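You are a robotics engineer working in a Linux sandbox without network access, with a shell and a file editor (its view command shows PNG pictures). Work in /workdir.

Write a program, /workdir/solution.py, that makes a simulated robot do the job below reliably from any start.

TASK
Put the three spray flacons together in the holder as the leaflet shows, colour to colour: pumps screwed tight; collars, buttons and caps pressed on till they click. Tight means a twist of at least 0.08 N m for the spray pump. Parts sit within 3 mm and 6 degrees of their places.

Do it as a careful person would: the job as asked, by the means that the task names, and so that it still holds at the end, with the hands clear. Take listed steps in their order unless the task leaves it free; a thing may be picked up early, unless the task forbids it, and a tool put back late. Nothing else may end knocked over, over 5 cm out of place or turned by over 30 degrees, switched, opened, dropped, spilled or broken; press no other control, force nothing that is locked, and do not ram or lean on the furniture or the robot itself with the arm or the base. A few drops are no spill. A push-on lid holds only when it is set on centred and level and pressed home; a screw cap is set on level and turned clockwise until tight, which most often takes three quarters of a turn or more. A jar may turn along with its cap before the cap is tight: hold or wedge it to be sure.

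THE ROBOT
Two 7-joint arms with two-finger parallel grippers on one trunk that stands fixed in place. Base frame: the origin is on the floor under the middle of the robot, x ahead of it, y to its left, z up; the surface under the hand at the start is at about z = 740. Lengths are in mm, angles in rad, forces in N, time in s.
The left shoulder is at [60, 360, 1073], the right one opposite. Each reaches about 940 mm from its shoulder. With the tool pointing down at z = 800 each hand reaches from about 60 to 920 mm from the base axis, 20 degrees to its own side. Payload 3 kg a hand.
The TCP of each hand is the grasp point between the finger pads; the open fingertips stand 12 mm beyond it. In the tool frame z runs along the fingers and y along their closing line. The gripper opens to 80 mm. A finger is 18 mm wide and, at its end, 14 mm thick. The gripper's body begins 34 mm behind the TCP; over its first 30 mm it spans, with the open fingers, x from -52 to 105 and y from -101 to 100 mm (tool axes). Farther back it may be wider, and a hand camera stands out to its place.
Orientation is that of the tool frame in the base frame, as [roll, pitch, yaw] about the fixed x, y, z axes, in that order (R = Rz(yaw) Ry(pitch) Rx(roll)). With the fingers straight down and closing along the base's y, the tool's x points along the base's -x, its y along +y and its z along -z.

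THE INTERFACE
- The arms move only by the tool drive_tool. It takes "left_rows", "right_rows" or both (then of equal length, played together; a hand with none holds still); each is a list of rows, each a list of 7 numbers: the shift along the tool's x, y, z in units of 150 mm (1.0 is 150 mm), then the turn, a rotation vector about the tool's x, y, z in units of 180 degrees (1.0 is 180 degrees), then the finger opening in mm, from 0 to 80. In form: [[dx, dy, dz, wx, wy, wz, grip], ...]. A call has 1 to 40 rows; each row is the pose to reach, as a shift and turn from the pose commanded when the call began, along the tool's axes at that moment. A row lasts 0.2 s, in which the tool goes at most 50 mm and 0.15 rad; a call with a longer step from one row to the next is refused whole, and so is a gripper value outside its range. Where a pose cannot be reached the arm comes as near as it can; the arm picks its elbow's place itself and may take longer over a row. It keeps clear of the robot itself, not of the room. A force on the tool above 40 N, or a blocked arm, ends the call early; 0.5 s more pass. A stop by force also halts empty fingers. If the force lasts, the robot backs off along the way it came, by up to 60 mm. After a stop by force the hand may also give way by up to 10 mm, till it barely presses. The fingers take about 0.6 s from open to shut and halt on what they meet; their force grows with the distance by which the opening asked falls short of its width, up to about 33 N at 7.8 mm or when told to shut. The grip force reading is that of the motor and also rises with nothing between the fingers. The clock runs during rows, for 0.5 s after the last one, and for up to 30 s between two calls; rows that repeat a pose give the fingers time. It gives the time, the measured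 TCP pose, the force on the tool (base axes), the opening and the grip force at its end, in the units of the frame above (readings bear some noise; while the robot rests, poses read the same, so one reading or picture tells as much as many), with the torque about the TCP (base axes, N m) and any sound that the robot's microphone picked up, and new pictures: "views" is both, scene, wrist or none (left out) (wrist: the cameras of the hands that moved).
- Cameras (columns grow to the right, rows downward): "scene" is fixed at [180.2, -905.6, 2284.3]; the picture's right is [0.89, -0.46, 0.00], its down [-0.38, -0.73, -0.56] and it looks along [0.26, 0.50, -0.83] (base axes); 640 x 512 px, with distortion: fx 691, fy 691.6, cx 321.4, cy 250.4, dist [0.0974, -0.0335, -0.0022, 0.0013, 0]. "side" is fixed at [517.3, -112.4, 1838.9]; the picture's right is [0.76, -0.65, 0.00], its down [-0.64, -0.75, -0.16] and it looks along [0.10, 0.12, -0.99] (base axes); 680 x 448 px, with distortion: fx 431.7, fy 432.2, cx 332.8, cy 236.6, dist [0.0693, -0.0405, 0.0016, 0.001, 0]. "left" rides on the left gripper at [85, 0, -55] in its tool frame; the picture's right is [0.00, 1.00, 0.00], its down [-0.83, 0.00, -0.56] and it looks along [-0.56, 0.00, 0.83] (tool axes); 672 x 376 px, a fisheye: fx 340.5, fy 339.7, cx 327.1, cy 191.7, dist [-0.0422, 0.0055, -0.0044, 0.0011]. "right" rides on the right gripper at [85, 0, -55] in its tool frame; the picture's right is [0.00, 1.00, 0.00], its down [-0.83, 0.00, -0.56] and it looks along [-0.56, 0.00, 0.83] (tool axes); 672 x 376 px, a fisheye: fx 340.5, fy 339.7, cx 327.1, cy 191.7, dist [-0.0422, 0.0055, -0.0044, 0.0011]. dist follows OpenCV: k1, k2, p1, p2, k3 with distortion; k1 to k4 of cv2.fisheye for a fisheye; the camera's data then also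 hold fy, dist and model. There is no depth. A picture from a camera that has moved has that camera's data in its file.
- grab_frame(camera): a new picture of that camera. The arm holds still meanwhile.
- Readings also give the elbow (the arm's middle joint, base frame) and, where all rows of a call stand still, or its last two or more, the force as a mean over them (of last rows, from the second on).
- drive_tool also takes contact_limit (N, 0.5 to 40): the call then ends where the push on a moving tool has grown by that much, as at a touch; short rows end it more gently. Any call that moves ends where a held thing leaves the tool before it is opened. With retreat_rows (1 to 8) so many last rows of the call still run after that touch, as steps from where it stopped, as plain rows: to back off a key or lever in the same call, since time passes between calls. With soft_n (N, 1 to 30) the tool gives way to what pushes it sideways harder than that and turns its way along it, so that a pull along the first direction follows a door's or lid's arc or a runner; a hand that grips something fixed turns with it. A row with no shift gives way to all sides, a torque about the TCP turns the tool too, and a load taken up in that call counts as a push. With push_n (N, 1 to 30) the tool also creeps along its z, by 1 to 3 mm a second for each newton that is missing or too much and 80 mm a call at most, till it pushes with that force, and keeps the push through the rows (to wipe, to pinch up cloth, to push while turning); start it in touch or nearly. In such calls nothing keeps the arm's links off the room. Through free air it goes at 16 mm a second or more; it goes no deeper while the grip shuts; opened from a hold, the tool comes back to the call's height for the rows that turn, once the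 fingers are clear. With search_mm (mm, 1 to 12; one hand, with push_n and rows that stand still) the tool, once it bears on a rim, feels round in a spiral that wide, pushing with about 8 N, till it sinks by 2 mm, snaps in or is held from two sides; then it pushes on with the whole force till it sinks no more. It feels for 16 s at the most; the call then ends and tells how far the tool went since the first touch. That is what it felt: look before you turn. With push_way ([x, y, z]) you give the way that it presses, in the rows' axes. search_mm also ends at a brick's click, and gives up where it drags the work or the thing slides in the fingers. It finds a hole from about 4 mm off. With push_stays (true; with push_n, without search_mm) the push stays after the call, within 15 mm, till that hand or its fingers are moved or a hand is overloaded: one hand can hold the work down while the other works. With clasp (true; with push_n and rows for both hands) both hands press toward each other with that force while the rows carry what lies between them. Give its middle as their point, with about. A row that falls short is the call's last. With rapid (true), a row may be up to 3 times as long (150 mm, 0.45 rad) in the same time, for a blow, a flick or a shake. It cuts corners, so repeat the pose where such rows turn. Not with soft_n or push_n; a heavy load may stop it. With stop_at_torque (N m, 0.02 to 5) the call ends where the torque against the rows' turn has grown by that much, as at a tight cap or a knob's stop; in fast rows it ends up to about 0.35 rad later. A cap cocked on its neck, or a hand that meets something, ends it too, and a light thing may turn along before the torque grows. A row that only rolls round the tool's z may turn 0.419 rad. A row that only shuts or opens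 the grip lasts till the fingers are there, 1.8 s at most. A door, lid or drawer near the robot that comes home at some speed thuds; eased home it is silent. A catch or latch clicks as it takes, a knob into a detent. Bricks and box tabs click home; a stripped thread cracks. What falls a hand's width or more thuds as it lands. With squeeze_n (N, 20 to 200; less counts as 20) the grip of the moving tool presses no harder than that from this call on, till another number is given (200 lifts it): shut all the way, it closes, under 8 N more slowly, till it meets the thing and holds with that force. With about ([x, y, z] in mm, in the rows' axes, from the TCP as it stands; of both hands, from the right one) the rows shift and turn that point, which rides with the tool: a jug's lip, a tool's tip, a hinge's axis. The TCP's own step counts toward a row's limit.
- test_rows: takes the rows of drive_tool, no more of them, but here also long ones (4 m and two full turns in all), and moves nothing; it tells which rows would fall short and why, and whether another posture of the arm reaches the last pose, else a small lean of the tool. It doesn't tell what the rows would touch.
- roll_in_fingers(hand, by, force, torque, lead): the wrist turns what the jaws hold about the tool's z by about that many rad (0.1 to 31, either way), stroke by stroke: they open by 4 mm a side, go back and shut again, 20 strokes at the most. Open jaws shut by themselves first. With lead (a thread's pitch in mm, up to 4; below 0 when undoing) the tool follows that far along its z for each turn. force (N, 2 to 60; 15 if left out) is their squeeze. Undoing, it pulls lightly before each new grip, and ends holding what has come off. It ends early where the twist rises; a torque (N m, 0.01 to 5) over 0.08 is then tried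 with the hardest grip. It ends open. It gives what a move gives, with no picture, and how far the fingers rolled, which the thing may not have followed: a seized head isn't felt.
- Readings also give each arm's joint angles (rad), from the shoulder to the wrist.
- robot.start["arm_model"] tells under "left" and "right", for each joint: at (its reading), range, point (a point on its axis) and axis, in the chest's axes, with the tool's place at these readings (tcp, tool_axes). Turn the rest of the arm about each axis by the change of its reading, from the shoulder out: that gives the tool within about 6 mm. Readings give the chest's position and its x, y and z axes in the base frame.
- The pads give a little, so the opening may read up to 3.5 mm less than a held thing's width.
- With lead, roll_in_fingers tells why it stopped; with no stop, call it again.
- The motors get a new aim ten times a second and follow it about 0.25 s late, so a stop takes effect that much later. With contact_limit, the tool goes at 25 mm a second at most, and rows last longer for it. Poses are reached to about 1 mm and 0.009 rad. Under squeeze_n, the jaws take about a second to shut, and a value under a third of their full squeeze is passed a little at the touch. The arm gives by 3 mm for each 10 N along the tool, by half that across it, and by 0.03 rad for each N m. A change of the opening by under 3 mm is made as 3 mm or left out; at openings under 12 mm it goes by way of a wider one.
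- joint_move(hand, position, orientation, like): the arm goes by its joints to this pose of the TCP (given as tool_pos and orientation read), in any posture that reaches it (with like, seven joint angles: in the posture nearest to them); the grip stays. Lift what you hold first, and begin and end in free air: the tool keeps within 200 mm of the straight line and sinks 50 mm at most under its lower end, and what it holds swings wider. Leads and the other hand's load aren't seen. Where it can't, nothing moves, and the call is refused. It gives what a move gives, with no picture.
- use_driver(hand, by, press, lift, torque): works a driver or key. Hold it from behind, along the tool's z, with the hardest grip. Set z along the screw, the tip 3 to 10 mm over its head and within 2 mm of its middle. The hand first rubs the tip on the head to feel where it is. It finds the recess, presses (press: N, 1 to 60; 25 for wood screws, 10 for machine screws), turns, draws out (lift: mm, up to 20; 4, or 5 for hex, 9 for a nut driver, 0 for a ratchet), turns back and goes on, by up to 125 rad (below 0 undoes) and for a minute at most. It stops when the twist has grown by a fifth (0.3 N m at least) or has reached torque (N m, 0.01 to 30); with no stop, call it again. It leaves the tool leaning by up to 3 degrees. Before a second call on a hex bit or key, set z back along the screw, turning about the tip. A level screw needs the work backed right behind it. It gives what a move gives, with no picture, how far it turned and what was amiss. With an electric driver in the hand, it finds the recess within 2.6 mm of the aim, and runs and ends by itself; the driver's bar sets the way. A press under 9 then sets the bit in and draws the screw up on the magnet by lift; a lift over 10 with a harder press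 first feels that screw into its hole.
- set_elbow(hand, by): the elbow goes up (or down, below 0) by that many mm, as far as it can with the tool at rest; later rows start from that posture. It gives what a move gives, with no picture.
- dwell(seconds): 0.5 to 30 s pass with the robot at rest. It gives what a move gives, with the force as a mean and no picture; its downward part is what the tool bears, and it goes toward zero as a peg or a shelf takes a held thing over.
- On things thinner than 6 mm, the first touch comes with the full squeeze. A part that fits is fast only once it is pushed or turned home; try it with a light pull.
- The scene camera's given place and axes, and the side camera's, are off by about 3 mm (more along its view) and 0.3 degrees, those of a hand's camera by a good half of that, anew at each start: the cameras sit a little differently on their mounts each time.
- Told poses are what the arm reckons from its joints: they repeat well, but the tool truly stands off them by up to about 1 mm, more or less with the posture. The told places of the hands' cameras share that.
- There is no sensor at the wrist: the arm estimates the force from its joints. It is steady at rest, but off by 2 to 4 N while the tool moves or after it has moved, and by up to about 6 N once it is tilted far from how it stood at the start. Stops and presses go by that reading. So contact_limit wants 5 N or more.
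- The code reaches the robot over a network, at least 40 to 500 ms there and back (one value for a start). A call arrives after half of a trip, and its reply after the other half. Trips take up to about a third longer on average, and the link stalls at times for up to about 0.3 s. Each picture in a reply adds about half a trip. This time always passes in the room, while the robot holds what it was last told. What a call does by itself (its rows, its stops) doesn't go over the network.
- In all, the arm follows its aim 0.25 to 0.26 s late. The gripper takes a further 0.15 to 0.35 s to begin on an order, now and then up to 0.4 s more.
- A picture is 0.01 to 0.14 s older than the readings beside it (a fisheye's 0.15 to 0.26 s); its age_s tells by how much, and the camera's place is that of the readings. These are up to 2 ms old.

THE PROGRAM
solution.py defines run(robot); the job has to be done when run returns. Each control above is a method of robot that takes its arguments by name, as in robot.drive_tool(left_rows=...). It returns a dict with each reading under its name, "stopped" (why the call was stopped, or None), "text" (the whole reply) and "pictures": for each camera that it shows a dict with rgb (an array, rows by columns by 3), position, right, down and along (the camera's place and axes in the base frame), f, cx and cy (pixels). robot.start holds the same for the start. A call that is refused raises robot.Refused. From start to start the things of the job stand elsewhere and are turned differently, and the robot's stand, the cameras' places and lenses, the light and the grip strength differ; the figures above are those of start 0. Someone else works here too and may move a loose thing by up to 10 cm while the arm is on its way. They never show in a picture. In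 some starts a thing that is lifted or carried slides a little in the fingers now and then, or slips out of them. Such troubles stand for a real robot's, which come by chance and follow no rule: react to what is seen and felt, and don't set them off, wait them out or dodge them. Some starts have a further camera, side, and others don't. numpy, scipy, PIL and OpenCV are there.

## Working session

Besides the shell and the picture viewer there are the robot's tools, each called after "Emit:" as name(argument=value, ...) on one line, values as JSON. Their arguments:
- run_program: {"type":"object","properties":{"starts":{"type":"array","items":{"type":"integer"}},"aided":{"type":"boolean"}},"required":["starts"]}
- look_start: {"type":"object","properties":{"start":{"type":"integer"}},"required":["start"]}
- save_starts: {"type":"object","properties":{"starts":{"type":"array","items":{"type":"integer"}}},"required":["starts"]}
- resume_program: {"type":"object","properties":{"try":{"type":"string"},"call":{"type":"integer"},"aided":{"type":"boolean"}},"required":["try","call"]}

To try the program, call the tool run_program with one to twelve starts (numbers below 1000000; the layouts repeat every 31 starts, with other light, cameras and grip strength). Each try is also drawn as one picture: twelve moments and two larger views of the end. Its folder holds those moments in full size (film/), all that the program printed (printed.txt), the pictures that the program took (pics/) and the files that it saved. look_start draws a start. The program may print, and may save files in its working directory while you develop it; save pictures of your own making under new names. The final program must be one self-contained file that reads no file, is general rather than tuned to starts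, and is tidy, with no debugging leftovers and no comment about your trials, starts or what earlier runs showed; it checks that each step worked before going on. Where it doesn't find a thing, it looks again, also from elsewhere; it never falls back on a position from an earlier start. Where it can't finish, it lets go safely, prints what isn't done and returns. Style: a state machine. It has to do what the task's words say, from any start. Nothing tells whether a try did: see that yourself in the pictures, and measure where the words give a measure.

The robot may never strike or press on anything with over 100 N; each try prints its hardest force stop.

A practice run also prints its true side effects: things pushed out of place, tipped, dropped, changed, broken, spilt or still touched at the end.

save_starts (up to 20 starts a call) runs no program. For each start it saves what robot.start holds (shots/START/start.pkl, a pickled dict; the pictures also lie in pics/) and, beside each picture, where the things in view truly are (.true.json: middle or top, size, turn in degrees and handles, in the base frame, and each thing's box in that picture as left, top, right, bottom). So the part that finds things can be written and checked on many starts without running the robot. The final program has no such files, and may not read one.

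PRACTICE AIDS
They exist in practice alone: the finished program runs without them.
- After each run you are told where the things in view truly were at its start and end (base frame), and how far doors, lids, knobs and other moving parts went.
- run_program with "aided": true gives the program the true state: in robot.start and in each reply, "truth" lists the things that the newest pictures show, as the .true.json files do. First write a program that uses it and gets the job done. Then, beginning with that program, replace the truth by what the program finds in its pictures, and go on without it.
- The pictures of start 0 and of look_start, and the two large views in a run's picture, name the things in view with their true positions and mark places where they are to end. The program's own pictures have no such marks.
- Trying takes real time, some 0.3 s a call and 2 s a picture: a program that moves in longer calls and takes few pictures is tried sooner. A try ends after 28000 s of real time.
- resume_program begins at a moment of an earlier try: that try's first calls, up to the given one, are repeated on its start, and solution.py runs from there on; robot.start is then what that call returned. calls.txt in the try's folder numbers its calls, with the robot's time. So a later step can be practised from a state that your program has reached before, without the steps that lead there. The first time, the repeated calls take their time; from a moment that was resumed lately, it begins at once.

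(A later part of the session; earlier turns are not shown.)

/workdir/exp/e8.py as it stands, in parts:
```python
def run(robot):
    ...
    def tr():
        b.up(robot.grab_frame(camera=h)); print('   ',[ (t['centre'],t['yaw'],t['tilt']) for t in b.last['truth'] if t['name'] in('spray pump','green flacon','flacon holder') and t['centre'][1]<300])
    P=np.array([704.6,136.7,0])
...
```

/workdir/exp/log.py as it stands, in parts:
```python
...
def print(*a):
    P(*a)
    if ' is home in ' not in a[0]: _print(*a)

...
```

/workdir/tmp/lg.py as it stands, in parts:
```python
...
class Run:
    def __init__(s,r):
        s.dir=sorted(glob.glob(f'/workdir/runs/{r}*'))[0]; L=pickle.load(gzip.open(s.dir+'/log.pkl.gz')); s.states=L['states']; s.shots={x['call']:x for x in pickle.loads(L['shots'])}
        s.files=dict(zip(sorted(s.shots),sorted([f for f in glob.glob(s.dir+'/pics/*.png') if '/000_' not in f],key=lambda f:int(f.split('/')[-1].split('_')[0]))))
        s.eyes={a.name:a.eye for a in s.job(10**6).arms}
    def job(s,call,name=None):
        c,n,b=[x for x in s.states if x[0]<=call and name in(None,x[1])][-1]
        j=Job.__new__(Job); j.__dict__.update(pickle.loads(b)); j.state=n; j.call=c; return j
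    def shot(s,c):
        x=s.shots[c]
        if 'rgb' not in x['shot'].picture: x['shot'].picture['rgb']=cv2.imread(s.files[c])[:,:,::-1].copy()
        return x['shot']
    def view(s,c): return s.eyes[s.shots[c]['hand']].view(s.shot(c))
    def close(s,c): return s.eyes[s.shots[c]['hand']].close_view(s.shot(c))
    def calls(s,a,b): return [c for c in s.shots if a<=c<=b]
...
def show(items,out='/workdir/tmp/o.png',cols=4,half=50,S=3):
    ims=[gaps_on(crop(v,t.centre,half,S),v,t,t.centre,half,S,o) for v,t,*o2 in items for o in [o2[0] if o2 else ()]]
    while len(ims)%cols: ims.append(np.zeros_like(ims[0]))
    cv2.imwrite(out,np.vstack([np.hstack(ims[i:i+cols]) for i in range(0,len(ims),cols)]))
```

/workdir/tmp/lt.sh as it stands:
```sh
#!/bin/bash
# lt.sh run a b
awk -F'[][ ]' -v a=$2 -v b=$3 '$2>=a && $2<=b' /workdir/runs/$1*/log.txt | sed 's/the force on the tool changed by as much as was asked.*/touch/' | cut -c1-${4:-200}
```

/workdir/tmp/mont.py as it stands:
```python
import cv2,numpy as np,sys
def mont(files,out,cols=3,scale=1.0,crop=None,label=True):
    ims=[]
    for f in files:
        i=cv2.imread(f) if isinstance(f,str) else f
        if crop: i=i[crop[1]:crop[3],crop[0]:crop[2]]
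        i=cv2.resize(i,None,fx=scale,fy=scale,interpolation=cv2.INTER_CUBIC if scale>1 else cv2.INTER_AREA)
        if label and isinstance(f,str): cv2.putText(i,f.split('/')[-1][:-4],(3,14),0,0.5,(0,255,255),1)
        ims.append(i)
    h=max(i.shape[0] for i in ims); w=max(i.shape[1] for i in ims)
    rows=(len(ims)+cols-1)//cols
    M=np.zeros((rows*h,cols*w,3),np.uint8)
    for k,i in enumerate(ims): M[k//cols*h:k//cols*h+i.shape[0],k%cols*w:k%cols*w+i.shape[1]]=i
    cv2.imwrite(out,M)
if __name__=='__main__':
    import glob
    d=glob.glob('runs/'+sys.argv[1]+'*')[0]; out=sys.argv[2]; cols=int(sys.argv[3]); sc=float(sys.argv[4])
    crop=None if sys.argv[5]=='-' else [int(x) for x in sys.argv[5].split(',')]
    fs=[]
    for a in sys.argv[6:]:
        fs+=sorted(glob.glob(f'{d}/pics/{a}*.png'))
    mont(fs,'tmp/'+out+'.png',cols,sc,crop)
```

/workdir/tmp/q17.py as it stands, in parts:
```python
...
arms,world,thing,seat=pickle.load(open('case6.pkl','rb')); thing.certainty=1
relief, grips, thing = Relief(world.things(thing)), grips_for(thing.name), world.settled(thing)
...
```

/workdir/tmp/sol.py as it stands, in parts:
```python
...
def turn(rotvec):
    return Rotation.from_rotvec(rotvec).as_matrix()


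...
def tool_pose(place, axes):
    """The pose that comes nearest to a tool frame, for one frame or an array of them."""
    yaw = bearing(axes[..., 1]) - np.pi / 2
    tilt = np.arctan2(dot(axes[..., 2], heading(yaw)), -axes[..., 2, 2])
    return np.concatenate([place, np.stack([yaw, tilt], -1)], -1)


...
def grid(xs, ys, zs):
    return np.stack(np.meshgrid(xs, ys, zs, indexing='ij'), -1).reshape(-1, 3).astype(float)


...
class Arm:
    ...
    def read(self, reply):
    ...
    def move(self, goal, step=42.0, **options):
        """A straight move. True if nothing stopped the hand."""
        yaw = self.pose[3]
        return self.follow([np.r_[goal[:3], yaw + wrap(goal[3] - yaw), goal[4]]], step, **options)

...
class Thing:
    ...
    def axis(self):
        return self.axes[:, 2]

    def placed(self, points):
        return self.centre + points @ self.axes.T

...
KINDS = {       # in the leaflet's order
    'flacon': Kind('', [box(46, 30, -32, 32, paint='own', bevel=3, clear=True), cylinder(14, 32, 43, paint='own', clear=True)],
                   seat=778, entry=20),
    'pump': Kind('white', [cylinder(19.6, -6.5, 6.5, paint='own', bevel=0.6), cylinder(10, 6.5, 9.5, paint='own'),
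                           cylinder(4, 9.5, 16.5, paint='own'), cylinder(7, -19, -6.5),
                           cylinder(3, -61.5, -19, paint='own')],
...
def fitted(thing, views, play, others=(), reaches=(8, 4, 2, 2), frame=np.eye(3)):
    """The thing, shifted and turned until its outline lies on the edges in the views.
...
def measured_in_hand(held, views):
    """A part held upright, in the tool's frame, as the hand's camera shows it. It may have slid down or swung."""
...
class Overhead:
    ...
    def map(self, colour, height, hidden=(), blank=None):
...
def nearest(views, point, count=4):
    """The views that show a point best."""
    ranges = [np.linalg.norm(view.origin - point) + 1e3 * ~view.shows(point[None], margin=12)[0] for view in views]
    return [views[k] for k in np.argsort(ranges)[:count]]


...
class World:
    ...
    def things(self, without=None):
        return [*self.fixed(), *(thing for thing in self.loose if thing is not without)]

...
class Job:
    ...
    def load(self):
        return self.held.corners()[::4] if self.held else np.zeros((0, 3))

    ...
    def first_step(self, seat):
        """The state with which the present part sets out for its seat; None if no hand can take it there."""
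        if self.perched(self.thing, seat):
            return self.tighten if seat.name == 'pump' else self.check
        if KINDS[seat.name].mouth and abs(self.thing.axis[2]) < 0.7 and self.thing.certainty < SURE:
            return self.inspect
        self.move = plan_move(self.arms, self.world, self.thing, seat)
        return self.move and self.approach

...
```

```bash
cd /workdir/tmp; cat > q21.py <<'EOF'
from lg import *
r=Run('023_start23'); items=[]
for c,nx in ((227,'mount'),(234,'mount'),(241,'mount')):
    j=r.job(c,nx)
    for k in r.calls(c-3,c):
        items.append((r.close(k),j.held))
        print(k,[ (t['centre'],t['tilt']) for t in r.shots[k]['truth'] if 'pump' in t['name'] and t['centre'][2]>820], r.shot(k).place,np.degrees(tool_pose(r.shot(k).place,r.shot(k).axes)[3:]))
show(items,cols=3,half=75,S=2)
EOF
python q21.py
```

```text
225 [([672.0, 57.0, 860.0], 0)] [671.9  57.  890.6] [-20.03   0.11]
227 [([694.0, 117.0, 861.0], 0)] [694.1 116.9 891.5] [-20.49  -0.23]
232 [([668.0, 56.0, 865.0], 10)] [673.3  54.7 894.9] [-20.69  -6.7 ]
234 [([692.0, 117.0, 865.0], 10)] [696.3 115.5 894.7] [-20.75  -6.53]
239 [([668.0, 57.0, 865.0], 10)] [672.6  55.3 894.7] [-20.21  -5.1 ]
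241 [([690.0, 117.0, 864.0], 11)] [695.  115.3 894.1] [-20.35  -5.5 ]
```

View /workdir/tmp/o.png

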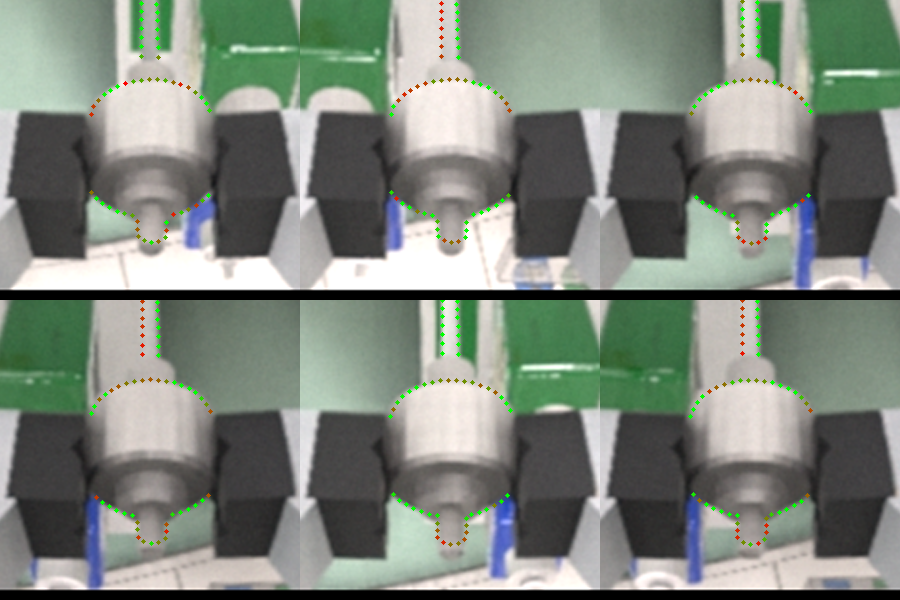

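```bash
cd /workdir/tmp; cat > q22.py <<'EOF'
# in-hand: nominal / measured / truth, for every aim
from lg import *
import sys
cases=[]
for d in sorted(glob.glob('/workdir/runs/02[02-9]*')):
    name=d.split('/')[-1]
    try: r=Run(name)
    except Exception as e: continue
    r.dir=d
    for (c,st,_),(c2,st2,_) in zip(r.states,r.states[1:]):
        if st!='aim': continue
        ks=r.calls(c+1,c2)
        if len(ks)<2 or not r.shots[ks[0]]['truth']: continue
        j=r.job(c,'aim'); h=j.held; tr=[]
        for k in ks:
            s=r.shots[k]['shot']; m=s.place+s.axes@h.placed(np.array([0,0,{'flacon':5.5,'pump':-22.5}.get(h.name,0)]))
            cand=[x for x in r.shots[k]['truth'] if x['name'].split()[-1]==h.name]
            if not cand: continue
            x=min(cand,key=lambda x:np.linalg.norm(m-x['centre']))
            if np.linalg.norm(m-x['centre'])<25: tr.append(((x['centre']-s.place)@s.axes,x['tilt'],s.axes))
        if not tr: continue
        cases.append((name,c,replace(h,solids=None),[r.close(k) for k in ks],tr,j.move.place))
        for k in ks: r.shots[k]['shot'].picture.pop('rgb')
for c in cases:
    for v in c[3]: v.rgb=np.float16(v.rgb)
print(len(cases)); pickle.dump(cases,open('inhand.pkl','wb'))
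EOF
sed -i "s/s.dir=sorted(glob.glob(f'\/workdir\/runs\/{r}\*'))\[0\]/s.dir=sorted(glob.glob(f'\/workdir\/runs\/{r}*'),key=len)[0]/" lg.py; grep -n "s.dir=" lg.py | cut -c1-120; sed -i 's/v.rgb=np.float16(v.rgb)/v.rgb=np.uint8(np.clip(v.rgb*0.8+.5,0,255))/; s/^        for k in ks: r.shots\[k\].*/&\n        for v in cases[-1][3]: v.rgb=np.uint8(np.clip(v.rgb*0.8+.5,0,255))/' q22.py; python - <<'EOF'
s=open('q22.py').read()
i=s.index('for c in cases:'); j=s.index('print(len(cases))')
open('q22.py','w').write(s[:i]+s[j:])
EOF
time python q22.py; ls -la inhand.pkl
```

```text
9:        s.dir=sorted(glob.glob(f'/workdir/runs/{r}*'),key=len)[0]; L=pickle.load(gzip.open(s.dir+'/log.pkl.gz')); s.st
381
-rw-r--r-- 1 agent agent 580015083 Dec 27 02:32 inhand.pkl
real	0m19.509s
user	0m15.124s
sys	0m3.988s
```

```bash
cd /workdir/tmp; cat > q23.py <<'EOF'
from lg import *
from multiprocessing import Pool
np.set_printoptions(precision=1)
cases=pickle.load(open('inhand.pkl','rb'))
def one(i):
    name,c,h,views,tr,place=cases[i]; h=replace(h,solids=KINDS[h.name].solids)
    import copy; views=[copy.copy(v) for v in views]
    for v in views: v.rgb=np.float32(v.rgb)/0.8; v.fields={}
    try: m=measured_in_hand(h,views)
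    except Trouble: m=replace(h,score=-1)
    mid=lambda t:t.placed(np.array([0,0,{'flacon':5.5,'pump':-22.5}.get(t.name,0)]))
    T=np.mean([t[0] for t in tr],0); tilt=lambda t:np.array([np.degrees(np.arccos(min((a@t.axis)[2],1))) for _,_,a in tr]); tt=np.array([t[1] for t in tr])
    return name,c,h.name,(T-mid(h))[::2],np.abs(tilt(h)-tt).mean(),(mid(m)-T)[::2],np.abs(tilt(m)-tt).mean(),m.score,np.degrees(Rotation.from_matrix(m.axes@h.axes.T).as_rotvec()[1]),np.degrees(place[4])
only=sys.argv[1:]
with Pool(2) as p: R=p.map(one,[i for i,c in enumerate(cases) if not only or c[2].name in only])
for n in KINDS:
    S=[r for r in R if r[2]==n]
    if not S: continue
    a=np.array([[*r[3],r[4],*r[5],r[6],r[7]] for r in S])
    print(n,len(S),'nominal err x z tilt p50',np.percentile(np.abs(a[:,:3]),50,0),'p90',np.percentile(np.abs(a[:,:3]),90,0),'| measured bias',a[:,3:5].mean(0),'p50',np.percentile(np.abs(a[:,3:6]),50,0),'p90',np.percentile(np.abs(a[:,3:6]),90,0),'score p10',np.percentile(a[:,6],10).round(2))
    for r in S:
        if np.abs(r[3]).max()>2.2 or r[4]>3 or np.abs(r[5]).max()>1.7 or r[6]>3: print('   %s %d moved %s %.0f | meas err %s %.0f sc%.2f turn %.0f hand tilt %.0f'%(r[0],r[1],*r[3:]))
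EOF
time python q23.py
```

```text
flacon 99 nominal err x z tilt p50 [0.8 1.2 0.4] p90 [  8.5   8.2 178.7] | measured bias [-2.5 -1.5] p50 [1.1 0.8 0.7] p90 [  8.6   8.2 178.5] score p10 0.64
   020_start21 106 moved [-2.3  7.9] 0 | meas err [-1.1 -0.1] 1 sc0.68 turn 1 hand tilt -12
   020_start3 29 moved [2.5 7.3] 1 | meas err [-1.   0.5] 1 sc0.81 turn -0 hand tilt 24
   022_start12 30 moved [ 1.2 -1.9] 0 | meas err [-1.8  1.8] 2 sc0.68 turn 1 hand tilt 0
   022_start5 129 moved [8.  8.4] 180 | meas err [-8.5 -8.3] 179 sc0.78 turn -1 hand tilt 42
   022_start5 140 moved [8.6 8.8] 178 | meas err [-8.6 -8.8] 178 sc0.79 turn 0 hand tilt 40
   022_start5 150 moved [8.3 8.2] 179 | meas err [-8.3 -8.1] 179 sc0.80 turn 0 hand tilt 41
   022_start5 199 moved [7.9 7.9] 180 | meas err [-8.4 -8.1] 180 sc0.81 turn -0 hand tilt 42
   022_start5 210 moved [8.6 7.8] 179 | meas err [-8.7 -7.8] 180 sc0.80 turn -0 hand tilt 42
   022_start5 220 moved [9.1 8.4] 180 | meas err [-9.  -8.4] 180 sc0.81 turn 0 hand tilt 42
   022_start5 267 moved [7.8 8.1] 178 | meas err [-8.1 -8.1] 178 sc0.79 turn -1 hand tilt 42
   022_start5 278 moved [8.6 7.9] 178 | meas err [-8.7 -7.7] 178 sc0.79 turn 1 hand tilt 41
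   022_start5 288 moved [8.6 8.3] 179 | meas err [-8.6 -8.3] 179 sc0.78 turn 0 hand tilt 42
   022_start5 336 moved [8.6 7.7] 179 | meas err [-8.8 -8.2] 178 sc0.77 turn -1 hand tilt 42
   022_start5 347 moved [8.7 8. ] 178 | meas err [-8.6 -8.1] 178 sc0.80 turn 1 hand tilt 41
   022_start5 357 moved [8.8 8.4] 179 | meas err [-8.7 -8.4] 179 sc0.80 turn 0 hand tilt 42
   022_start5 404 moved [7.8 8.2] 179 | meas err [-8.3 -8.2] 178 sc0.78 turn -1 hand tilt 42
   022_start5 415 moved [7.4 8.9] 178 | meas err [-8.  -8.4] 176 sc0.78 turn -2 hand tilt 41
   022_start5 425 moved [8.2 9.1] 179 | meas err [-8.2 -9.2] 179 sc0.77 turn -0 hand tilt 39
   022_start5 472 moved [8.  7.8] 179 | meas err [-8.3 -8.3] 178 sc0.79 turn -1 hand tilt 42
   022_start5 483 moved [8. 8.] 179 | meas err [-8.1 -8. ] 178 sc0.79 turn -0 hand tilt 41
   022_start5 493 moved [8.4 8.5] 179 | meas err [-8.5 -8.4] 179 sc0.81 turn 0 hand tilt 40
   022_start5 541 moved [8.2 8. ] 179 | meas err [-8.6 -8.3] 178 sc0.77 turn -1 hand tilt 42
   022_start5 552 moved [9.1 7.8] 178 | meas err [-9.1 -7.9] 177 sc0.79 turn 1 hand tilt 41
   022_start5 562 moved [8.7 8.2] 179 | meas err [-8.7 -8.1] 178 sc0.80 turn 0 hand tilt 42
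   022_start9 54 moved [ 1.1 -1.2] 0 | meas err [-1.8  0.8] 1 sc0.66 turn 1 hand tilt 0
   023_start11 54 moved [ 1.8 -1.5] 0 | meas err [-2.   1.2] 1 sc0.66 turn 1 hand tilt 6
   023_start16 29 moved [-0.5  2.6] 0 | meas err [ 0.5 -2. ] 2 sc0.69 turn 2 hand tilt -18
   023_start17 57 moved [ 0.4 -2.1] 0 | meas err [-1.4  1.7] 0 sc0.57 turn 1 hand tilt -6
   023_start18 31 moved [ 1.2 -0.8] 1 | meas err [-2.2  0.8] 0 sc0.69 turn 1 hand tilt 0
   023_start18 57 moved [ 1.7 -1.4] 0 | meas err [-2.7  1.1] 1 sc0.61 turn 1 hand tilt 0
   023_start20 57 moved [ 0.9 -1.2] 0 | meas err [-2.1  0.3] 2 sc0.66 turn 2 hand tilt 0
   023_start23 57 moved [ 2.4 -1.4] 0 | meas err [-2.1  2. ] 1 sc0.67 turn 1 hand tilt 0
   023_start6 31 moved [ 0.9 -2.6] 1 | meas err [-1.1  1.6] 0 sc0.76 turn -0 hand tilt 18
   023_start6 81 moved [ 0.3 11.2] 1 | meas err [-0.3  0.6] 0 sc0.74 turn -1 hand tilt 0
pump 75 nominal err x z tilt p50 [0.4 0.9 0.3] p90 [1.1 1.5 0.4] | measured bias [-0.4  0.9] p50 [0.5 0.9 0.7] p90 [1.4 1.4 1.5] score p10 0.4
   022_start2 209 moved [ 0.9 -1.5] 0 | meas err [-1.4  1.8] 0 sc0.55 turn -1 hand tilt 0
   022_start6 156 moved [ 1.3 -1.3] 0 | meas err [-1.8  1.4] 1 sc0.43 turn -1 hand tilt 0
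   022_start8 196 moved [-2.3  0.9] 0 | meas err [ 1.8 -1. ] 1 sc0.37 turn -1 hand tilt 0
   023_start11 195 moved [-0.5  0.4] 0 | meas err [-6.1  1.2] 9 sc0.58 turn -10 hand tilt -6
   023_start11 202 moved [ 7.4 -1.6] 14 | meas err [-0.4  0.8] 1 sc0.64 turn 13 hand tilt -16
   023_start17 222 moved [ 0.6 -1.6] 0 | meas err [-0.9  1.7] 1 sc0.43 turn -0 hand tilt 0
   023_start18 214 moved [ 1.3 -1.2] 0 | meas err [-1.7  1.1] 1 sc0.57 turn -1 hand tilt 0
   023_start23 223 moved [-0.2 -0.4] 0 | meas err [-4.6  2.5] 6 sc0.55 turn -6 hand tilt 0
   023_start23 230 moved [ 6.2 -2.8] 10 | meas err [-5.8  3. ] 9 sc0.50 turn 1 hand tilt -7
   023_start23 237 moved [ 6.6 -2.9] 10 | meas err [-6.2  3.1] 9 sc0.51 turn 1 hand tilt -5
collar 68 nominal err x z tilt p50 [0.4 0.5 0.3] p90 [1.  1.2 0.5] | measured bias [ 0.2 -0.1] p50 [0.3 0.3 0.4] p90 [0.8 0.8 0.9] score p10 0.68
   022_start22 342 moved [0. 0.] 0 | meas err [-0.2 -0.1] 3 sc0.81 turn 3 hand tilt 30
   022_start8 245 moved [-0.7 -1.2] 0 | meas err [0.2 1.4] 4 sc0.68 turn 4 hand tilt 18
   023_start11 250 moved [-0.3 -0.8] 0 | meas err [0.2 0.8] 3 sc0.63 turn 3 hand tilt 24
   023_start16 270 moved [ 0.  -0.5] 0 | meas err [-0.2  0.7] 3 sc0.80 turn 4 hand tilt 30
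   023_start5 321 moved [ 0.  -0.6] 0 | meas err [-0.2  0.6] 4 sc0.70 turn 3 hand tilt 24
   023_start6 282 moved [0.5 2.8] 1 | meas err [0.6 0.1] 0 sc0.94 turn 1 hand tilt 12
button 73 nominal err x z tilt p50 [0.5 0.5 0.3] p90 [1.1 1.1 0.5] | measured bias [-0.   0.1] p50 [0.4 0.4 0.5] p90 [1.  0.8 0.9] score p10 0.9
   020_start3 427 moved [-0.8  0.4] 4 | meas err [ 0.1 -0.4] 3 sc0.97 turn -7 hand tilt 48
   020_start3 437 moved [ 3.  -1.6] 1 | meas err [-3.   1.6] 1 sc0.98 turn 0 hand tilt 43
   020_start3 447 moved [ 2.9 -1.6] 1 | meas err [-2.9  1.6] 1 sc0.98 turn -0 hand tilt 43
   023_start20 362 moved [-1.1  0.6] 1 | meas err [-1.   0.8] 11 sc0.56 turn -12 hand tilt 24
   023_start6 422 moved [ 1.4 -2.7] 1 | meas err [-1.7  1.7] 0 sc0.93 turn 1 hand tilt 60
cap 66 nominal err x z tilt p50 [0.5 0.7 0.7] p90 [1.3 1.9 1.7] | measured bias [-0.6  0.4] p50 [0.6 0.4 0.6] p90 [2.  1.1 1.2] score p10 0.68
   020_start12 451 moved [1.  0.2] 1 | meas err [-2.1  0. ] 0 sc0.72 turn -1 hand tilt -60
   020_start3 589 moved [1.4 0.5] 1 | meas err [-2.4  0.2] 2 sc0.74 turn -2 hand tilt -60
   020_start3 635 moved [ 1.9 -0.7] 0 | meas err [-2.7  0.8] 1 sc0.73 turn -0 hand tilt -60
   022_start12 402 moved [ 1.3 -1.2] 2 | meas err [-2.3  1. ] 1 sc0.73 turn 1 hand tilt -60
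   022_start6 429 moved [-0.5  2.1] 1 | meas err [-2.3 -0. ] 1 sc0.78 turn -2 hand tilt -60
   022_start7 483 moved [ 0.  -2.3] 1 | meas err [-0.9  1.7] 1 sc0.73 turn 0 hand tilt -60
   022_start8 400 moved [ 0.4 -2.5] 0 | meas err [-0.5  1.8] 0 sc0.81 turn 0 hand tilt 48
   022_start8 446 moved [ 0.5 -2.1] 1 | meas err [-1.2  2. ] 0 sc0.66 turn -1 hand tilt 54
   023_start11 501 moved [ 1.  -0.6] 1 | meas err [-2.1  0.2] 1 sc0.77 turn -0 hand tilt -60
   023_start16 598 moved [-2.  2.] 4 | meas err [0.1 0.4] 1 sc0.80 turn -2 hand tilt 48
   023_start19 451 moved [ 0.  -1.9] 1 | meas err [-1.2  1.9] 0 sc0.72 turn 1 hand tilt -60
   023_start6 451 moved [ 0.9 -0.6] 0 | meas err [-1.8  0.7] 0 sc0.75 turn -0 hand tilt -60
   023_start6 482 moved [ 3.3 -0.7] 3 | meas err [0.5 0.3] 1 sc0.55 turn 4 hand tilt 42
   023_start6 531 moved [5.1 6. ] 27 | meas err [-2.8 -0.2] 4 sc0.45 turn -24 hand tilt -62
real	0m22.930s
user	0m40.184s
sys	0m1.141s
```

```bash
cd /workdir/tmp; cat > q24.py <<'EOF'
from lg import *
from multiprocessing import Pool
import copy
np.set_printoptions(precision=1)
cases=pickle.load(open('inhand.pkl','rb'))
cases=[c for c in cases if not(c[0]=='022_start5' and c[1]>100)]
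def one(i):
    name,c,held,views,tr,place=cases[i]; held=replace(held,solids=KINDS[held.name].solids)
    views=[copy.copy(v) for v in views]
    for v in views: v.rgb=np.float32(v.rgb)/0.8; v.fields={}
    seen = fitted(held, views, [0.8, 0.3, 0.8, 0.005, 0.04, 0.005], reaches=(6, 3, 2, 2))
    if not(seen.score < 0.6 or np.linalg.norm(seen.centre - held.centre) > 1.8): return
    plumb = turn([0, np.arctan2(held.axis[0], held.axis[2]), 0])
    guesses = [replace(held, centre=swing @ held.centre - slide * plumb[:, 2], axes=swing @ held.axes)
               for slide in (0, 5, 10) for swing in turn(grid([0], (-0.5, -0.25, 0, 0.25, 0.5), [0]))]
    slid = max((fitted(guess, views[:1], [1.5, 0.3, 4, 0.005, 0.15, 0.005], (), (12, 6, 3, 2), plumb) for guess in guesses),
               key=lambda thing: thing.score - 0.3 * np.linalg.norm(thing.axis - held.axis))
    slid = fitted(slid, views, [0.8, 0.3, 0.8, 0.005, 0.04, 0.005], reaches=(3, 2, 2))
    mid=lambda t:t.placed(np.array([0,0,{'flacon':5.5,'pump':-22.5}.get(t.name,0)])); T=np.mean([t[0] for t in tr],0)
    d=lambda m:'sc%.2f shift %s turn %3.0f err %s'%(m.score,(m.centre-held.centre)[::2],np.degrees(Rotation.from_matrix(m.axes@held.axes.T).as_rotvec()[1]),(mid(m)-T)[::2])
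    if np.linalg.norm(slid.centre-seen.centre)>1 or np.linalg.norm(slid.axis-seen.axis)>.04: return '%s %s %d | %s | %s'%(held.name,name,c,d(seen),d(slid))
with Pool(2) as p: R=p.map(one,range(len(cases)))
print('\n'.join(sorted(r for r in R if r)))
EOF
time python q24.py
```

```text
button 020_start3 427 | sc0.58 shift [-0.   0.1] turn  -1 err [ 0.8 -0.3] | sc0.97 shift [-0.7 -0.1] turn  -7 err [ 0.1 -0.4]
button 023_start20 362 | sc0.50 shift [0.6 0.8] turn   0 err [1.7 0.1] | sc0.56 shift [-2.1  1.5] turn -12 err [-1.   0.8]
cap 022_start6 429 | sc0.54 shift [-0.4  0.7] turn  -2 err [ 0.1 -1.4] | sc0.78 shift [-2.9  2.1] turn  -2 err [-2.3 -0. ]
cap 023_start6 482 | sc0.35 shift [0.2 0.6] turn  -1 err [-3.1  1.2] | sc0.55 shift [ 3.9 -0.3] turn   4 err [0.5 0.3]
cap 023_start6 531 | sc0.15 shift [0.3 0.6] turn  -1 err [-4.9 -5.4] | sc0.45 shift [2.3 5.8] turn -24 err [-2.8 -0.2]
collar 022_start8 245 | sc0.59 shift [-0.2 -0.6] turn   1 err [0.5 0.6] | sc0.68 shift [-0.5  0.3] turn   4 err [0.2 1.4]
collar 023_start6 282 | sc0.02 shift [0.1 0.1] turn   0 err [-0.4 -2.7] | sc0.94 shift [1.1 2.9] turn   1 err [0.6 0.1]
flacon 020_start14 81 | sc0.79 shift [-1.2  1.3] turn  -0 err [-0.4  0.2] | sc0.83 shift [-2.3  2.1] turn   1 err [-1.5  1. ]
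flacon 020_start21 106 | sc0.36 shift [-0.5  0.3] turn   1 err [ 1.7 -7.7] | sc0.68 shift [-3.3  7.9] turn   1 err [-1.1 -0.1]
flacon 020_start3 29 | sc0.42 shift [-1.2  1.1] turn  -0 err [-3.7 -6.2] | sc0.81 shift [1.6 7.8] turn  -0 err [-1.   0.5]
flacon 023_start17 57 | sc0.57 shift [-0.9 -0.4] turn   1 err [-1.4  1.7] | sc0.60 shift [-1.6  0.9] turn   1 err [-2.1  3. ]
flacon 023_start6 81 | sc0.39 shift [-0.5 -0. ] turn   1 err [ -0.9 -11.2] | sc0.74 shift [-0.1 11.8] turn  -1 err [-0.3  0.6]
pump 020_start28 161 | sc0.41 shift [-0.3  0.3] turn  -0 err [-0.6  0.9] | sc0.39 shift [-0.2  0.3] turn   4 err [1.3 0.8]
pump 020_start28 205 | sc0.40 shift [-0.2  0.1] turn   1 err [0.1 1.1] | sc0.41 shift [ 0. -0.] turn   4 err [1.5 0.9]
pump 020_start3 248 | sc0.36 shift [-0.2  0.1] turn  -1 err [-0.8  1.5] | sc0.36 shift [-0.   0.1] turn   2 err [0.4 1.2]
pump 022_start1 152 | sc0.56 shift [-0.5  0. ] turn   0 err [-0.   0.8] | sc0.56 shift [-0.2 -0.2] turn   3 err [1.4 0.5]
pump 022_start1 198 | sc0.40 shift [-0.1 -0. ] turn  -1 err [0.2 0.8] | sc0.42 shift [ 0.7 -0.7] turn   3 err [2.3 0.1]
pump 022_start2 103 | sc0.42 shift [0.1 0.2] turn   1 err [0.3 1.2] | sc0.40 shift [ 0.3 -0.4] turn  -2 err [-0.6  1. ]
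pump 022_start2 163 | sc0.41 shift [-0.5 -0. ] turn  -0 err [-1.4  0.8] | sc0.41 shift [-0.2 -0.3] turn   4 err [0.7 0.5]
pump 022_start6 203 | sc0.50 shift [-0.5  0.2] turn  -0 err [-1.2  0.7] | sc0.46 shift [-0.6  0.2] turn   3 err [-0.2  0.8]
pump 022_start8 104 | sc0.55 shift [-0.6  0. ] turn  -0 err [0.5 0.7] | sc0.54 shift [ 0.7 -1.4] turn  -1 err [ 1.5 -0.7]
pump 023_start11 195 | sc0.54 shift [-0.4  0.4] turn   1 err [0.4 0. ] | sc0.58 shift [-2.7  2.4] turn -10 err [-6.1  1.2]
pump 023_start11 202 | sc0.52 shift [-0.   0.1] turn   0 err [-7.2  1.7] | sc0.64 shift [ 1.8 -1.6] turn  13 err [-0.4  0.8]
pump 023_start13 104 | sc0.47 shift [-0.6 -0.2] turn  -0 err [-0.5  1.4] | sc0.46 shift [-0.1 -0.3] turn   4 err [1.6 0.7]
pump 023_start16 174 | sc0.55 shift [-0.3  0.1] turn   1 err [0.8 0.6] | sc0.53 shift [-0.1 -0.1] turn   4 err [2.3 0.4]
pump 023_start16 220 | sc0.34 shift [0.7 0.6] turn  -1 err [ 0.8 -0.4] | sc0.38 shift [-0.2  1.9] turn   4 err [2.  0.9]
pump 023_start18 168 | sc0.59 shift [-0.5 -0. ] turn   1 err [-0.8  1.4] | sc0.59 shift [-0.1 -0.3] turn   4 err [0.9 1. ]
pump 023_start19 198 | sc0.38 shift [-0.3  0.1] turn   0 err [0.6 1.1] | sc0.35 shift [-0.1 -0.1] turn   4 err [2.5 0.9]
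pump 023_start23 177 | sc0.46 shift [-0.3  0.3] turn   2 err [0.8 0.3] | sc0.47 shift [-1.2  1.1] turn  -0 err [-1.   1.1]
pump 023_start23 223 | sc0.56 shift [-0.1  0.3] turn   1 err [0.6 0.7] | sc0.55 shift [-2.4  2.2] turn  -6 err [-4.6  2.5]
pump 023_start23 230 | sc0.50 shift [-0.2  0.1] turn   1 err [-5.8  3. ] | sc0.52 shift [-0.  -0.1] turn   4 err [-4.5  2.9]
pump 023_start23 237 | sc0.51 shift [-0.1  0.1] turn   1 err [-6.2  3.1] | sc0.53 shift [-0.2  0.2] turn   4 err [-5.4  3.2]
real	0m18.722s
user	0m31.355s
sys	0m2.849s
```

```bash
cd /workdir/tmp; cat > q25.py <<'EOF'
from lg import *
items=[]
for run,c,ks,tr in (('023_start10',102,(82,107),(758,449,761)),('023_start15',143,(124,148),(757,438,764))):
    r=Run(run); j=r.job(c,'approach'); t=j.thing; print(t.centre,t.axis,t.score,[x for x in r.shots[r.calls(*ks)[-1]]['truth'] if x['name']=='green flacon'])
    vs=[r.view(k) for k in r.calls(*ks)]
    for v in nearest(vs[:-2],np.array(tr,float))+vs[-2:]: items.append((v,replace(t,centre=t.centre),j.world.things(t)))
show(items,cols=4,half=100,S=2)
im=cv2.imread('o.png'); cv2.imwrite('o.png',cv2.resize(im,None,fx=.8,fy=.8,interpolation=cv2.INTER_AREA))
EOF
python q25.py
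```

```text
[736.88 440.56 777.88] [0. 0. 1.] 0.46301894594144255 [{'name': 'green flacon', 'centre': [758.0, 449.0, 761.0], 'size': [46.0, 30.0, 75.0], 'yaw': 117.0, 'tilt': 90, 'foot_top_z': [746.0, 776.0]}]
[740.81 425.25 778.04] [0. 0. 1.] 0.4141452734966586 [{'name': 'green flacon', 'centre': [757.0, 438.0, 764.0], 'size': [46.0, 30.0, 75.0], 'yaw': -52.0, 'tilt': 88, 'foot_top_z': [746.0, 781.0]}]
```

View /workdir/tmp/o.png

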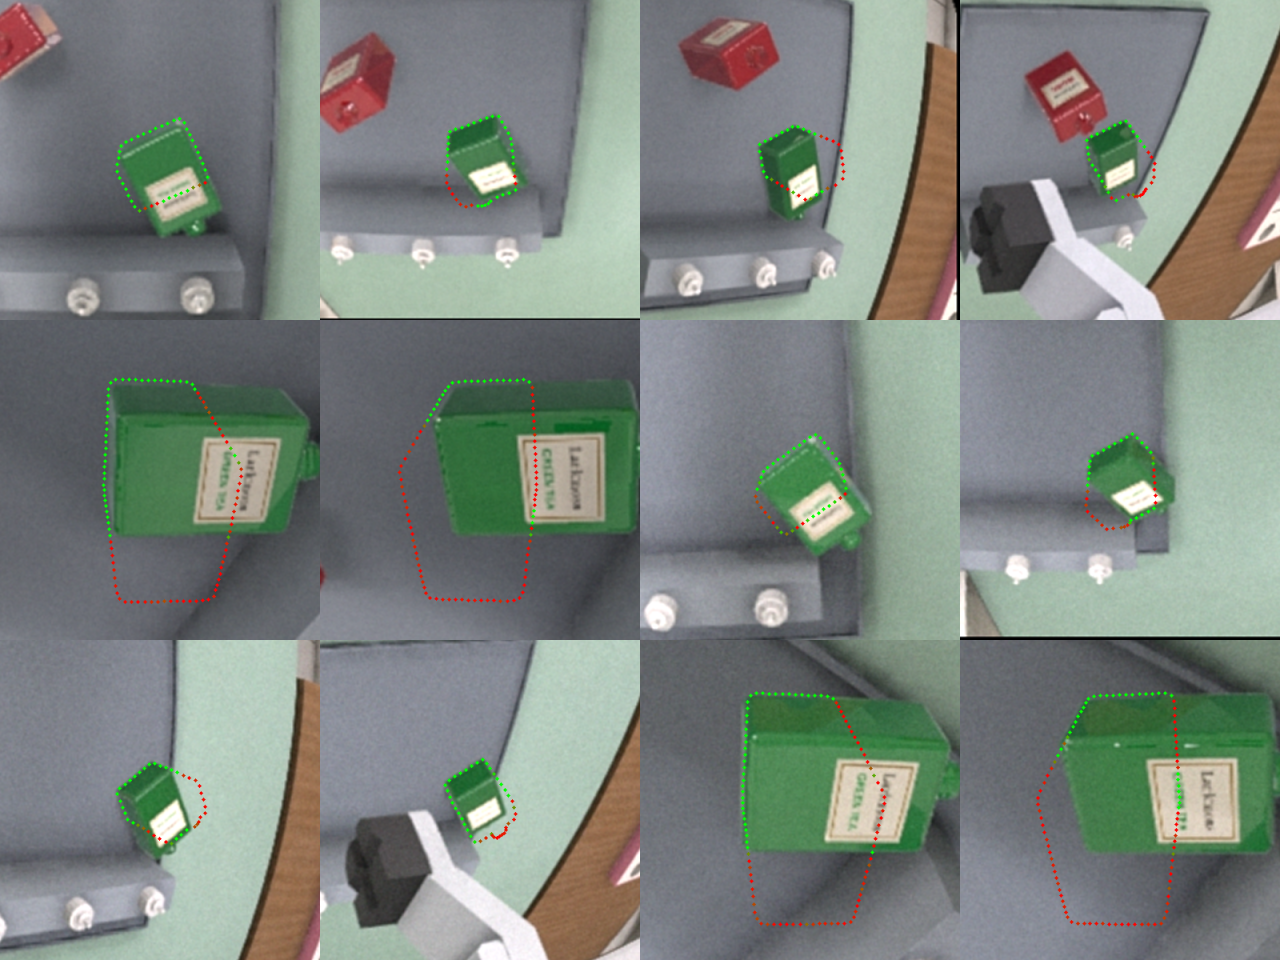

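```bash
cd /workdir/tmp; sh lt.sh 023_start11 425 462 | cut -c1-190; echo; sh lt.sh 023_start13 408 445 | cut -c1-190 | grep -v "^\[[0-9 ]*\]     [lr] "; echo; sh lt.sh 023_start16 360 440 | grep -v "^\[[0-9 ]*\]     [lr] " | cut -c1-190
```

```text
[426 873]     r 11 contac=7.0 -> [856.6 -68.5 757.7] F [-1.  -0.3  2.3] Mz 0.11 w 39.6  
[427 874]     r 1 squeez=200.0 -> [856.6 -68.5 757.6] F [-0.7 -0.3  2.4] Mz 0.11 w 29.2  
[429 877] SET_DOWN green green cap j3 0.1
[431 884]     r 6 contac=7.0 -> [557.3 -41.4 757.1] F [-1.1 -2.1  0.3] Mz -0.25 w 29.2  
[433 887]   plan left (552.5 -42.5 774.2 | -150 0) -> (713.9 111.1 844.5 | -9 0) w30 cost 0.0  1.6s
[433 887] APPROACH green green cap j3 0.5
[441 906]   seen None moved  
[441 906] TROUBLE approach 441: the green cap is not where it was.
[441 906] RECOVER green  j3 0.3
[442 908] SURVEY green  j3 0.3

[410 844] SET_DOWN green green cap j3 1.2
[415 856]   plan right (597.5 -217.5 774.2 | 15 -6) -> (718.3 22.9 844.7 | 148 -6) w30 cost 0.0  1.6s
[415 856] APPROACH green green cap j3 0.7
[422 871]   seen None moved  
[422 871] TROUBLE approach 422: the green cap is not where it was.
[422 871] RECOVER green  j3 0.3
[423 874] SURVEY green  j3 0.4
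[444 904]   update 5s missing [] holder [714.2  19.2 739.3] -47 0.68
[444 904]   plan right (608.8 -215.1 773.1 | 15 -6) -> (717.9 22.6 843.5 | 148 -6) w30 cost 0.0  1.5s
[444 904] APPROACH green green cap j3 0.3

[362 761] AIM green black button j3 0.2
[366 766]   holder [745.2  55.1 740.1] 10.5 sc0.71 moved [ 0.5 -1.   0.1]  ERR[ 0.2 -0.9  0.1] tilt0
[366 766]   in hand black button [1.5 0.  8.9] ax[-0.2   0.   -0.98] sc0.93 ce0.34 shift [-0.   0.  -0.5] turn [-0.  -0.6 -0. ]
[366 766]   placing (743.9 59.9 845.2 | 25 11) goal [744.2  60.1 836.1] base-pocket [-0.1  0.1]
[366 766] MOUNT green black button j3 0.2
[373 779] The black button is home in the green pocket.
[373 779] INSPECT red black button j3 0.2
[378 791]   seen None moved  
[378 791] TROUBLE inspect 378: the black button is not where it was.
[378 791] RECOVER red  j3 -0.0
[379 794] SURVEY red  j3 -0.0
[400 824]   update 5s missing [] holder [744.8  55.2 740.3] 10 0.59
[400 824]   plan right (606.9 -215.0 760.2 | 75 0) -> (670.2 46.4 844.4 | 10 0) w13 cost 0.4  1.9s
[400 824] APPROACH red black button j3 0.3
[404 838]   seen black button [ 607.8 -214.7  751.3] ax[0. 0. 1.] sc0.91 ce0.29 moved [ 0.9  0.4 -0.8]  ERR[ 0.8  0.3 -1.7] tilt0
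[404 838]   plan right (607.8 -214.7 759.4 | 75 0) -> (670.2 46.4 844.4 | 10 0) w13 cost 0.4  1.7s
[404 838] PICK red black button j3 0.2
[410 850] AIM red black button j3 0.2
[411 853] TROUBLE aim 411: the right hand was stopped (stopped in row 12 (right hand): the held thing left the tool; the commanded pose is now the measured one).
[411 853] RECOVER red black button j3 0.2
[412 855] SURVEY red black button j3 0.2
[432 884]   update 5s missing [] holder [745.   55.1 740.4] 11 0.59
[432 884] INSPECT red black button j3 0.4
[436 899]   seen black button [771.2  -1.3 747.1] ax[-0.97 -0.25 -0.  ] sc0.99 ce0.12 moved [ 0.3 -0.2 -0.2]  ERR[ 0.2 -0.3  0.1] tilt90
[436 899]   plan right (772.9 -7.9 755.9 | 104 21) -> (544.1 -93.9 759.8 | -50 -9) w14 cost 16.4 BENCH 3.6s
[436 899] APPROACH red black button j3 0.3
[440 908]   seen black button [771.2  -0.6 747. ] ax[-0.97 -0.26  0.  ] sc0.66 ce0.12 moved [-0.   0.7 -0.1]  ERR[ 0.2  0.4 -0. ] tilt90
[440 908]   plan right (771.8 -3.0 757.0 | 105 24) -> (548.5 -99.1 757.6 | -50 -21) w14 cost 16.5 BENCH 2.4s
[440 908] PICK red black button j3 0.7
```

```bash
cd /workdir/tmp; sh lt.sh 023_start6 350 428 | cut -c1-190; sh lt.sh 023_start6 515 565 | cut -c1-190
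```

```text
[353 799]   holder [713.  -12.  739.4] 142.1 sc0.62 moved [ 0.  -0.2 -0.4]  ERR[ 0.  -1.  -0.6] tilt0
[353 799]   in hand black button [5.1 0.  8.1] ax[-0.2  -0.   -0.98] sc0.91 ce0.35 shift [-0.1  0.  -0.7] turn [-0.  -0.6  0. ]
[353 799]   placing (713.2 -14.1 844.4 | 22 11) goal [710.  -15.4 835.5] base-pocket [0.  0.6]
[353 799] MOUNT green black button j3 0.3
[355 804]     r 6 contac=7.0 -> [713.2 -14.1 852.7] F [ 0.3  2.  -2.1] Mz 0.07 w 12.1  
[356 807]     r 7 contac=7.0 -> [713.2 -14.1 846.6] F [ 0.5  1.2 -0.2] Mz 0.07 w 12.1  
[357 808]     r 3 push_n=7.0 -> [713.8 -13.4 844.7] F [-0.3 -0.2  5.1] Mz 0.16 w 12.1  HEARD snap
[358 811]     r 10 push_n=13 soft_n=3 -> [713.9 -13.4 844.6] F [-2.  -0.7 13. ] Mz 0.16 w 12.1  
[360 815] The black button is home in the green pocket.
[360 815] INSPECT blue black button j3 0.2
[363 820]   seen black button [ 835.2 -173.3  747.1] ax[ 0.15  0.99 -0.  ] sc0.98 ce0.35 moved [ 0.2 -0.3  0.9]  ERR[-0.8 -2.3  1.1] tilt90
[363 820]   plan None
[363 820] NUDGE blue black button j3 0.6
[367 838]   seen black button [ 835.5 -172.3  746.3] ax[ 0.16  0.99 -0.03] sc0.96 ce0.38 moved [ 0.3  1.  -0.8]  ERR[-0.5 -1.3  0.3] tilt90
[370 848]     r 9 contac=7.0 -> [ 809.2 -157.4  757.2] F [ 0.4  1.8 -0.9] Mz 0.09 w 0.0  
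[371 852]     r 14 contac=7.0 -> [ 832.9 -170.8  756.9] F [ 0.3  1.3 -0.6] Mz 0.07 w 0.0  
[372 854] SURVEY blue black button j3 -0.1
[392 890]   update 6s missing [] holder [712.6 -12.6 739.9] 142 0.60
[392 890] INSPECT blue black button j3 0.4
[395 904]   seen black button [ 849.  -182.2  747.2] ax[ 0.49  0.87 -0.  ] sc0.97 ce0.34 moved [0.  0.2 0.8]  ERR[-1.  -1.2  0.2] tilt90
[395 904]   plan right (853.0 -182.2 756.0 | -180 -21) -> (547.0 169.0 757.6 | 120 -21) w17 cost 19.3 BENCH 3.2s
[395 904] APPROACH blue black button j3 0.3
[400 919]   seen black button [ 849.7 -180.8  746.9] ax[0.5  0.87 0.01] sc0.80 ce0.34 moved [ 0.7  1.4 -0.3]  ERR[-0.3  0.2 -0.1] tilt90
[400 919]   plan right (853.8 -180.8 755.8 | -180 -21) -> (547.0 169.0 757.6 | 120 -21) w17 cost 19.3 BENCH 2.2s
[400 919] PICK blue black button j3 0.4
[403 928]     r 8 contac=7.0 -> [ 853.7 -180.7  755.9] F [ 0.4  2.1 -0.4] Mz 0.07 w 27.0  
[404 929]     r 1 squeez=200.0 -> [ 853.8 -180.7  756.1] F [ 0.4  2.2 -0.2] Mz 0.07 w 16.2  
[406 933] SET_DOWN blue black button j3 0.4
[408 940]     r 7 contac=7.0 -> [548.1 169.6 757. ] F [1.2 1.8 4.2] Mz 0.15 w 12.9  
[410 944]   plan left (550.4 172.5 755.6 | 0 -30) -> (656.2 36.9 841.3 | -128 60) w13 cost 6.2  4.9s
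[410 944] APPROACH blue black button j3 0.3
[416 962]   seen black button [546.3 171.1 745.2] ax[0.87 0.49 0.  ] sc0.97 ce0.34 moved [ 1.3 -1.4 -1.1]  ERR[ 0.3 -0.9 -1.8] tilt90
[416 962]   plan left (551.0 173.8 754.5 | 29 -30) -> (656.2 36.9 841.3 | -128 60) w13 cost 6.5  4.1s
[416 962] PICK blue black button j3 0.3
[419 976]     l 8 contac=7.0 -> [551.5 173.7 755.1] F [0.9 0.6 3. ] Mz 0.02 w 20.7  
[420 977]     l 1 squeez=200.0 -> [551.5 173.6 755.1] F [1.4 0.8 3.1] Mz -0.08 w 12.1  
[422 980] AIM blue black button j3 0.3
[427 992]   holder [712.6 -12.4 739.9] 142.4 sc0.59 moved [-0.   0.2 -0.1]  ERR[-0.4 -1.4 -0.1] tilt0
[427 992]   in hand black button [-0.2 -0.  10.4] ax[-0.87 -0.   -0.49] sc0.93 ce0.34 shift [-0.3 -0.  -1. ] turn [-0.   0.7  0. ]
[427 992]   placing (655.8 36.6 840.7 | -128 61) goal [650.1  29.3 835.7] base-pocket [-0.  -0.1]
[427 992] MOUNT blue black button j3 1.0
[515 1201]   holder [713.8 -11.5 739.9] 142.1 sc0.62 moved [ 0.4  0.6 -0.1]  ERR[ 0.8 -0.5 -0.1] tilt0
[515 1201]   in hand blue cap [12.3  0.1 -1.6] ax[ 0.87  0.01 -0.49] sc0.81 ce0.80 shift [-0.6  0.1 -0.8] turn [ 0.  -0.8  0. ]
[515 1201]   placing (647.8 33.5 817.3 | 142 -61) goal [651.4  30.6 828.8] base-pocket [-0.2 -0.1]
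[515 1201] MOUNT blue blue cap j3 -0.9
[517 1206]     r 10 contac=7.0 -> [647.4  33.  836.4] F [ 1.6  1.5 -1.2] Mz 0.0 w 29.1  
[518 1210]     r 11 contac=7.0 -> [647.6  34.  823.5] F [-0.7 -1.   3.7] Mz 0.16 w 29.1  
[519 1211]     r 3 push_n=7.0 -> [647.7  34.2 823.3] F [-1.4 -1.7  8.7] Mz 0.16 w 29.1  
[520 1219]     r 10 push_n=24 search=3 -> [646.3  33.3 823.2] F [0.8 1.1 0.3] Mz 0.08 w 29.1 STOP  it sank and bears again, or is held from two sides; the commanded pos 
[521 1221] AIM blue blue cap j3 -0.8
[525 1226]   holder [713.3 -11.1 739.6] 142.0 sc0.60 moved [-0.5  0.4 -0.3]  ERR[ 0.3 -0.1 -0.4] tilt0
[525 1226]   in hand blue cap [12.3  0.1 -1.9] ax[ 0.88  0.01 -0.47] sc0.84 ce0.80 shift [-0.  -0.  -0.4] turn [ 0.  -1.3  0. ]
[525 1226]   placing (648.0 34.1 816.8 | 142 -62) goal [651.1  31.5 828.5] base-pocket [-0.1  0.4]
[525 1226] MOUNT blue blue cap j3 -0.9
[527 1232]     r 10 contac=7.0 -> [649.7  32.8 835.9] F [ 2.1  1.  -4.2] Mz 0.05 w 29.1  
[528 1234]     r 11 contac=7.0 -> [649.8  32.8 832.2] F [ 2.4 -0.1 -1.6] Mz 0.05 w 29.1 STOP  touch
[529 1235]     r 3 push_n=7.0 -> [650.1  32.8 830.7] F [ 0.8 -1.1  5.3] Mz 0.14 w 29.1  
[530 1239]     r 10 push_n=24 search=3 -> [649.7  33.3 823.6] F [-0.9 -0.2 -1.5] Mz 0.18 w 28.4 STOP  it sank and bears again, or is held from two sides; the commanded pos HEARD pop
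[531 1241] AIM blue blue cap j3 -0.8
[535 1246]   holder [713.7 -11.2 740.1] 142.0 sc0.51 moved [ 0.3 -0.1  0.5]  ERR[ 0.7 -0.2  0.1] tilt0
[535 1246]   in hand blue cap [14.6 -0.2  3.9] ax[ 1.    0.   -0.07] sc0.45 ce0.80 shift [ 2.3 -0.3  5.8] turn [ -0.  -23.9  -0.1]
[535 1246] TROUBLE aim 535: the blue cap cannot be put in place as it is held.
[535 1246] RECOVER blue blue cap j3 -0.9
[538 1258]     r 8 contac=7.0 -> [ 745.1 -275.3  779.5] F [ 0.2  2.2 -2.7] Mz 0.09 w 28.2 STOP  touch
[541 1264] SURVEY blue blue cap j3 -1.3
[562 1300]   update 4s missing [] holder [712.6 -12.5 740.3] 142 0.56
[562 1300] INSPECT blue blue cap j3 0.3
```

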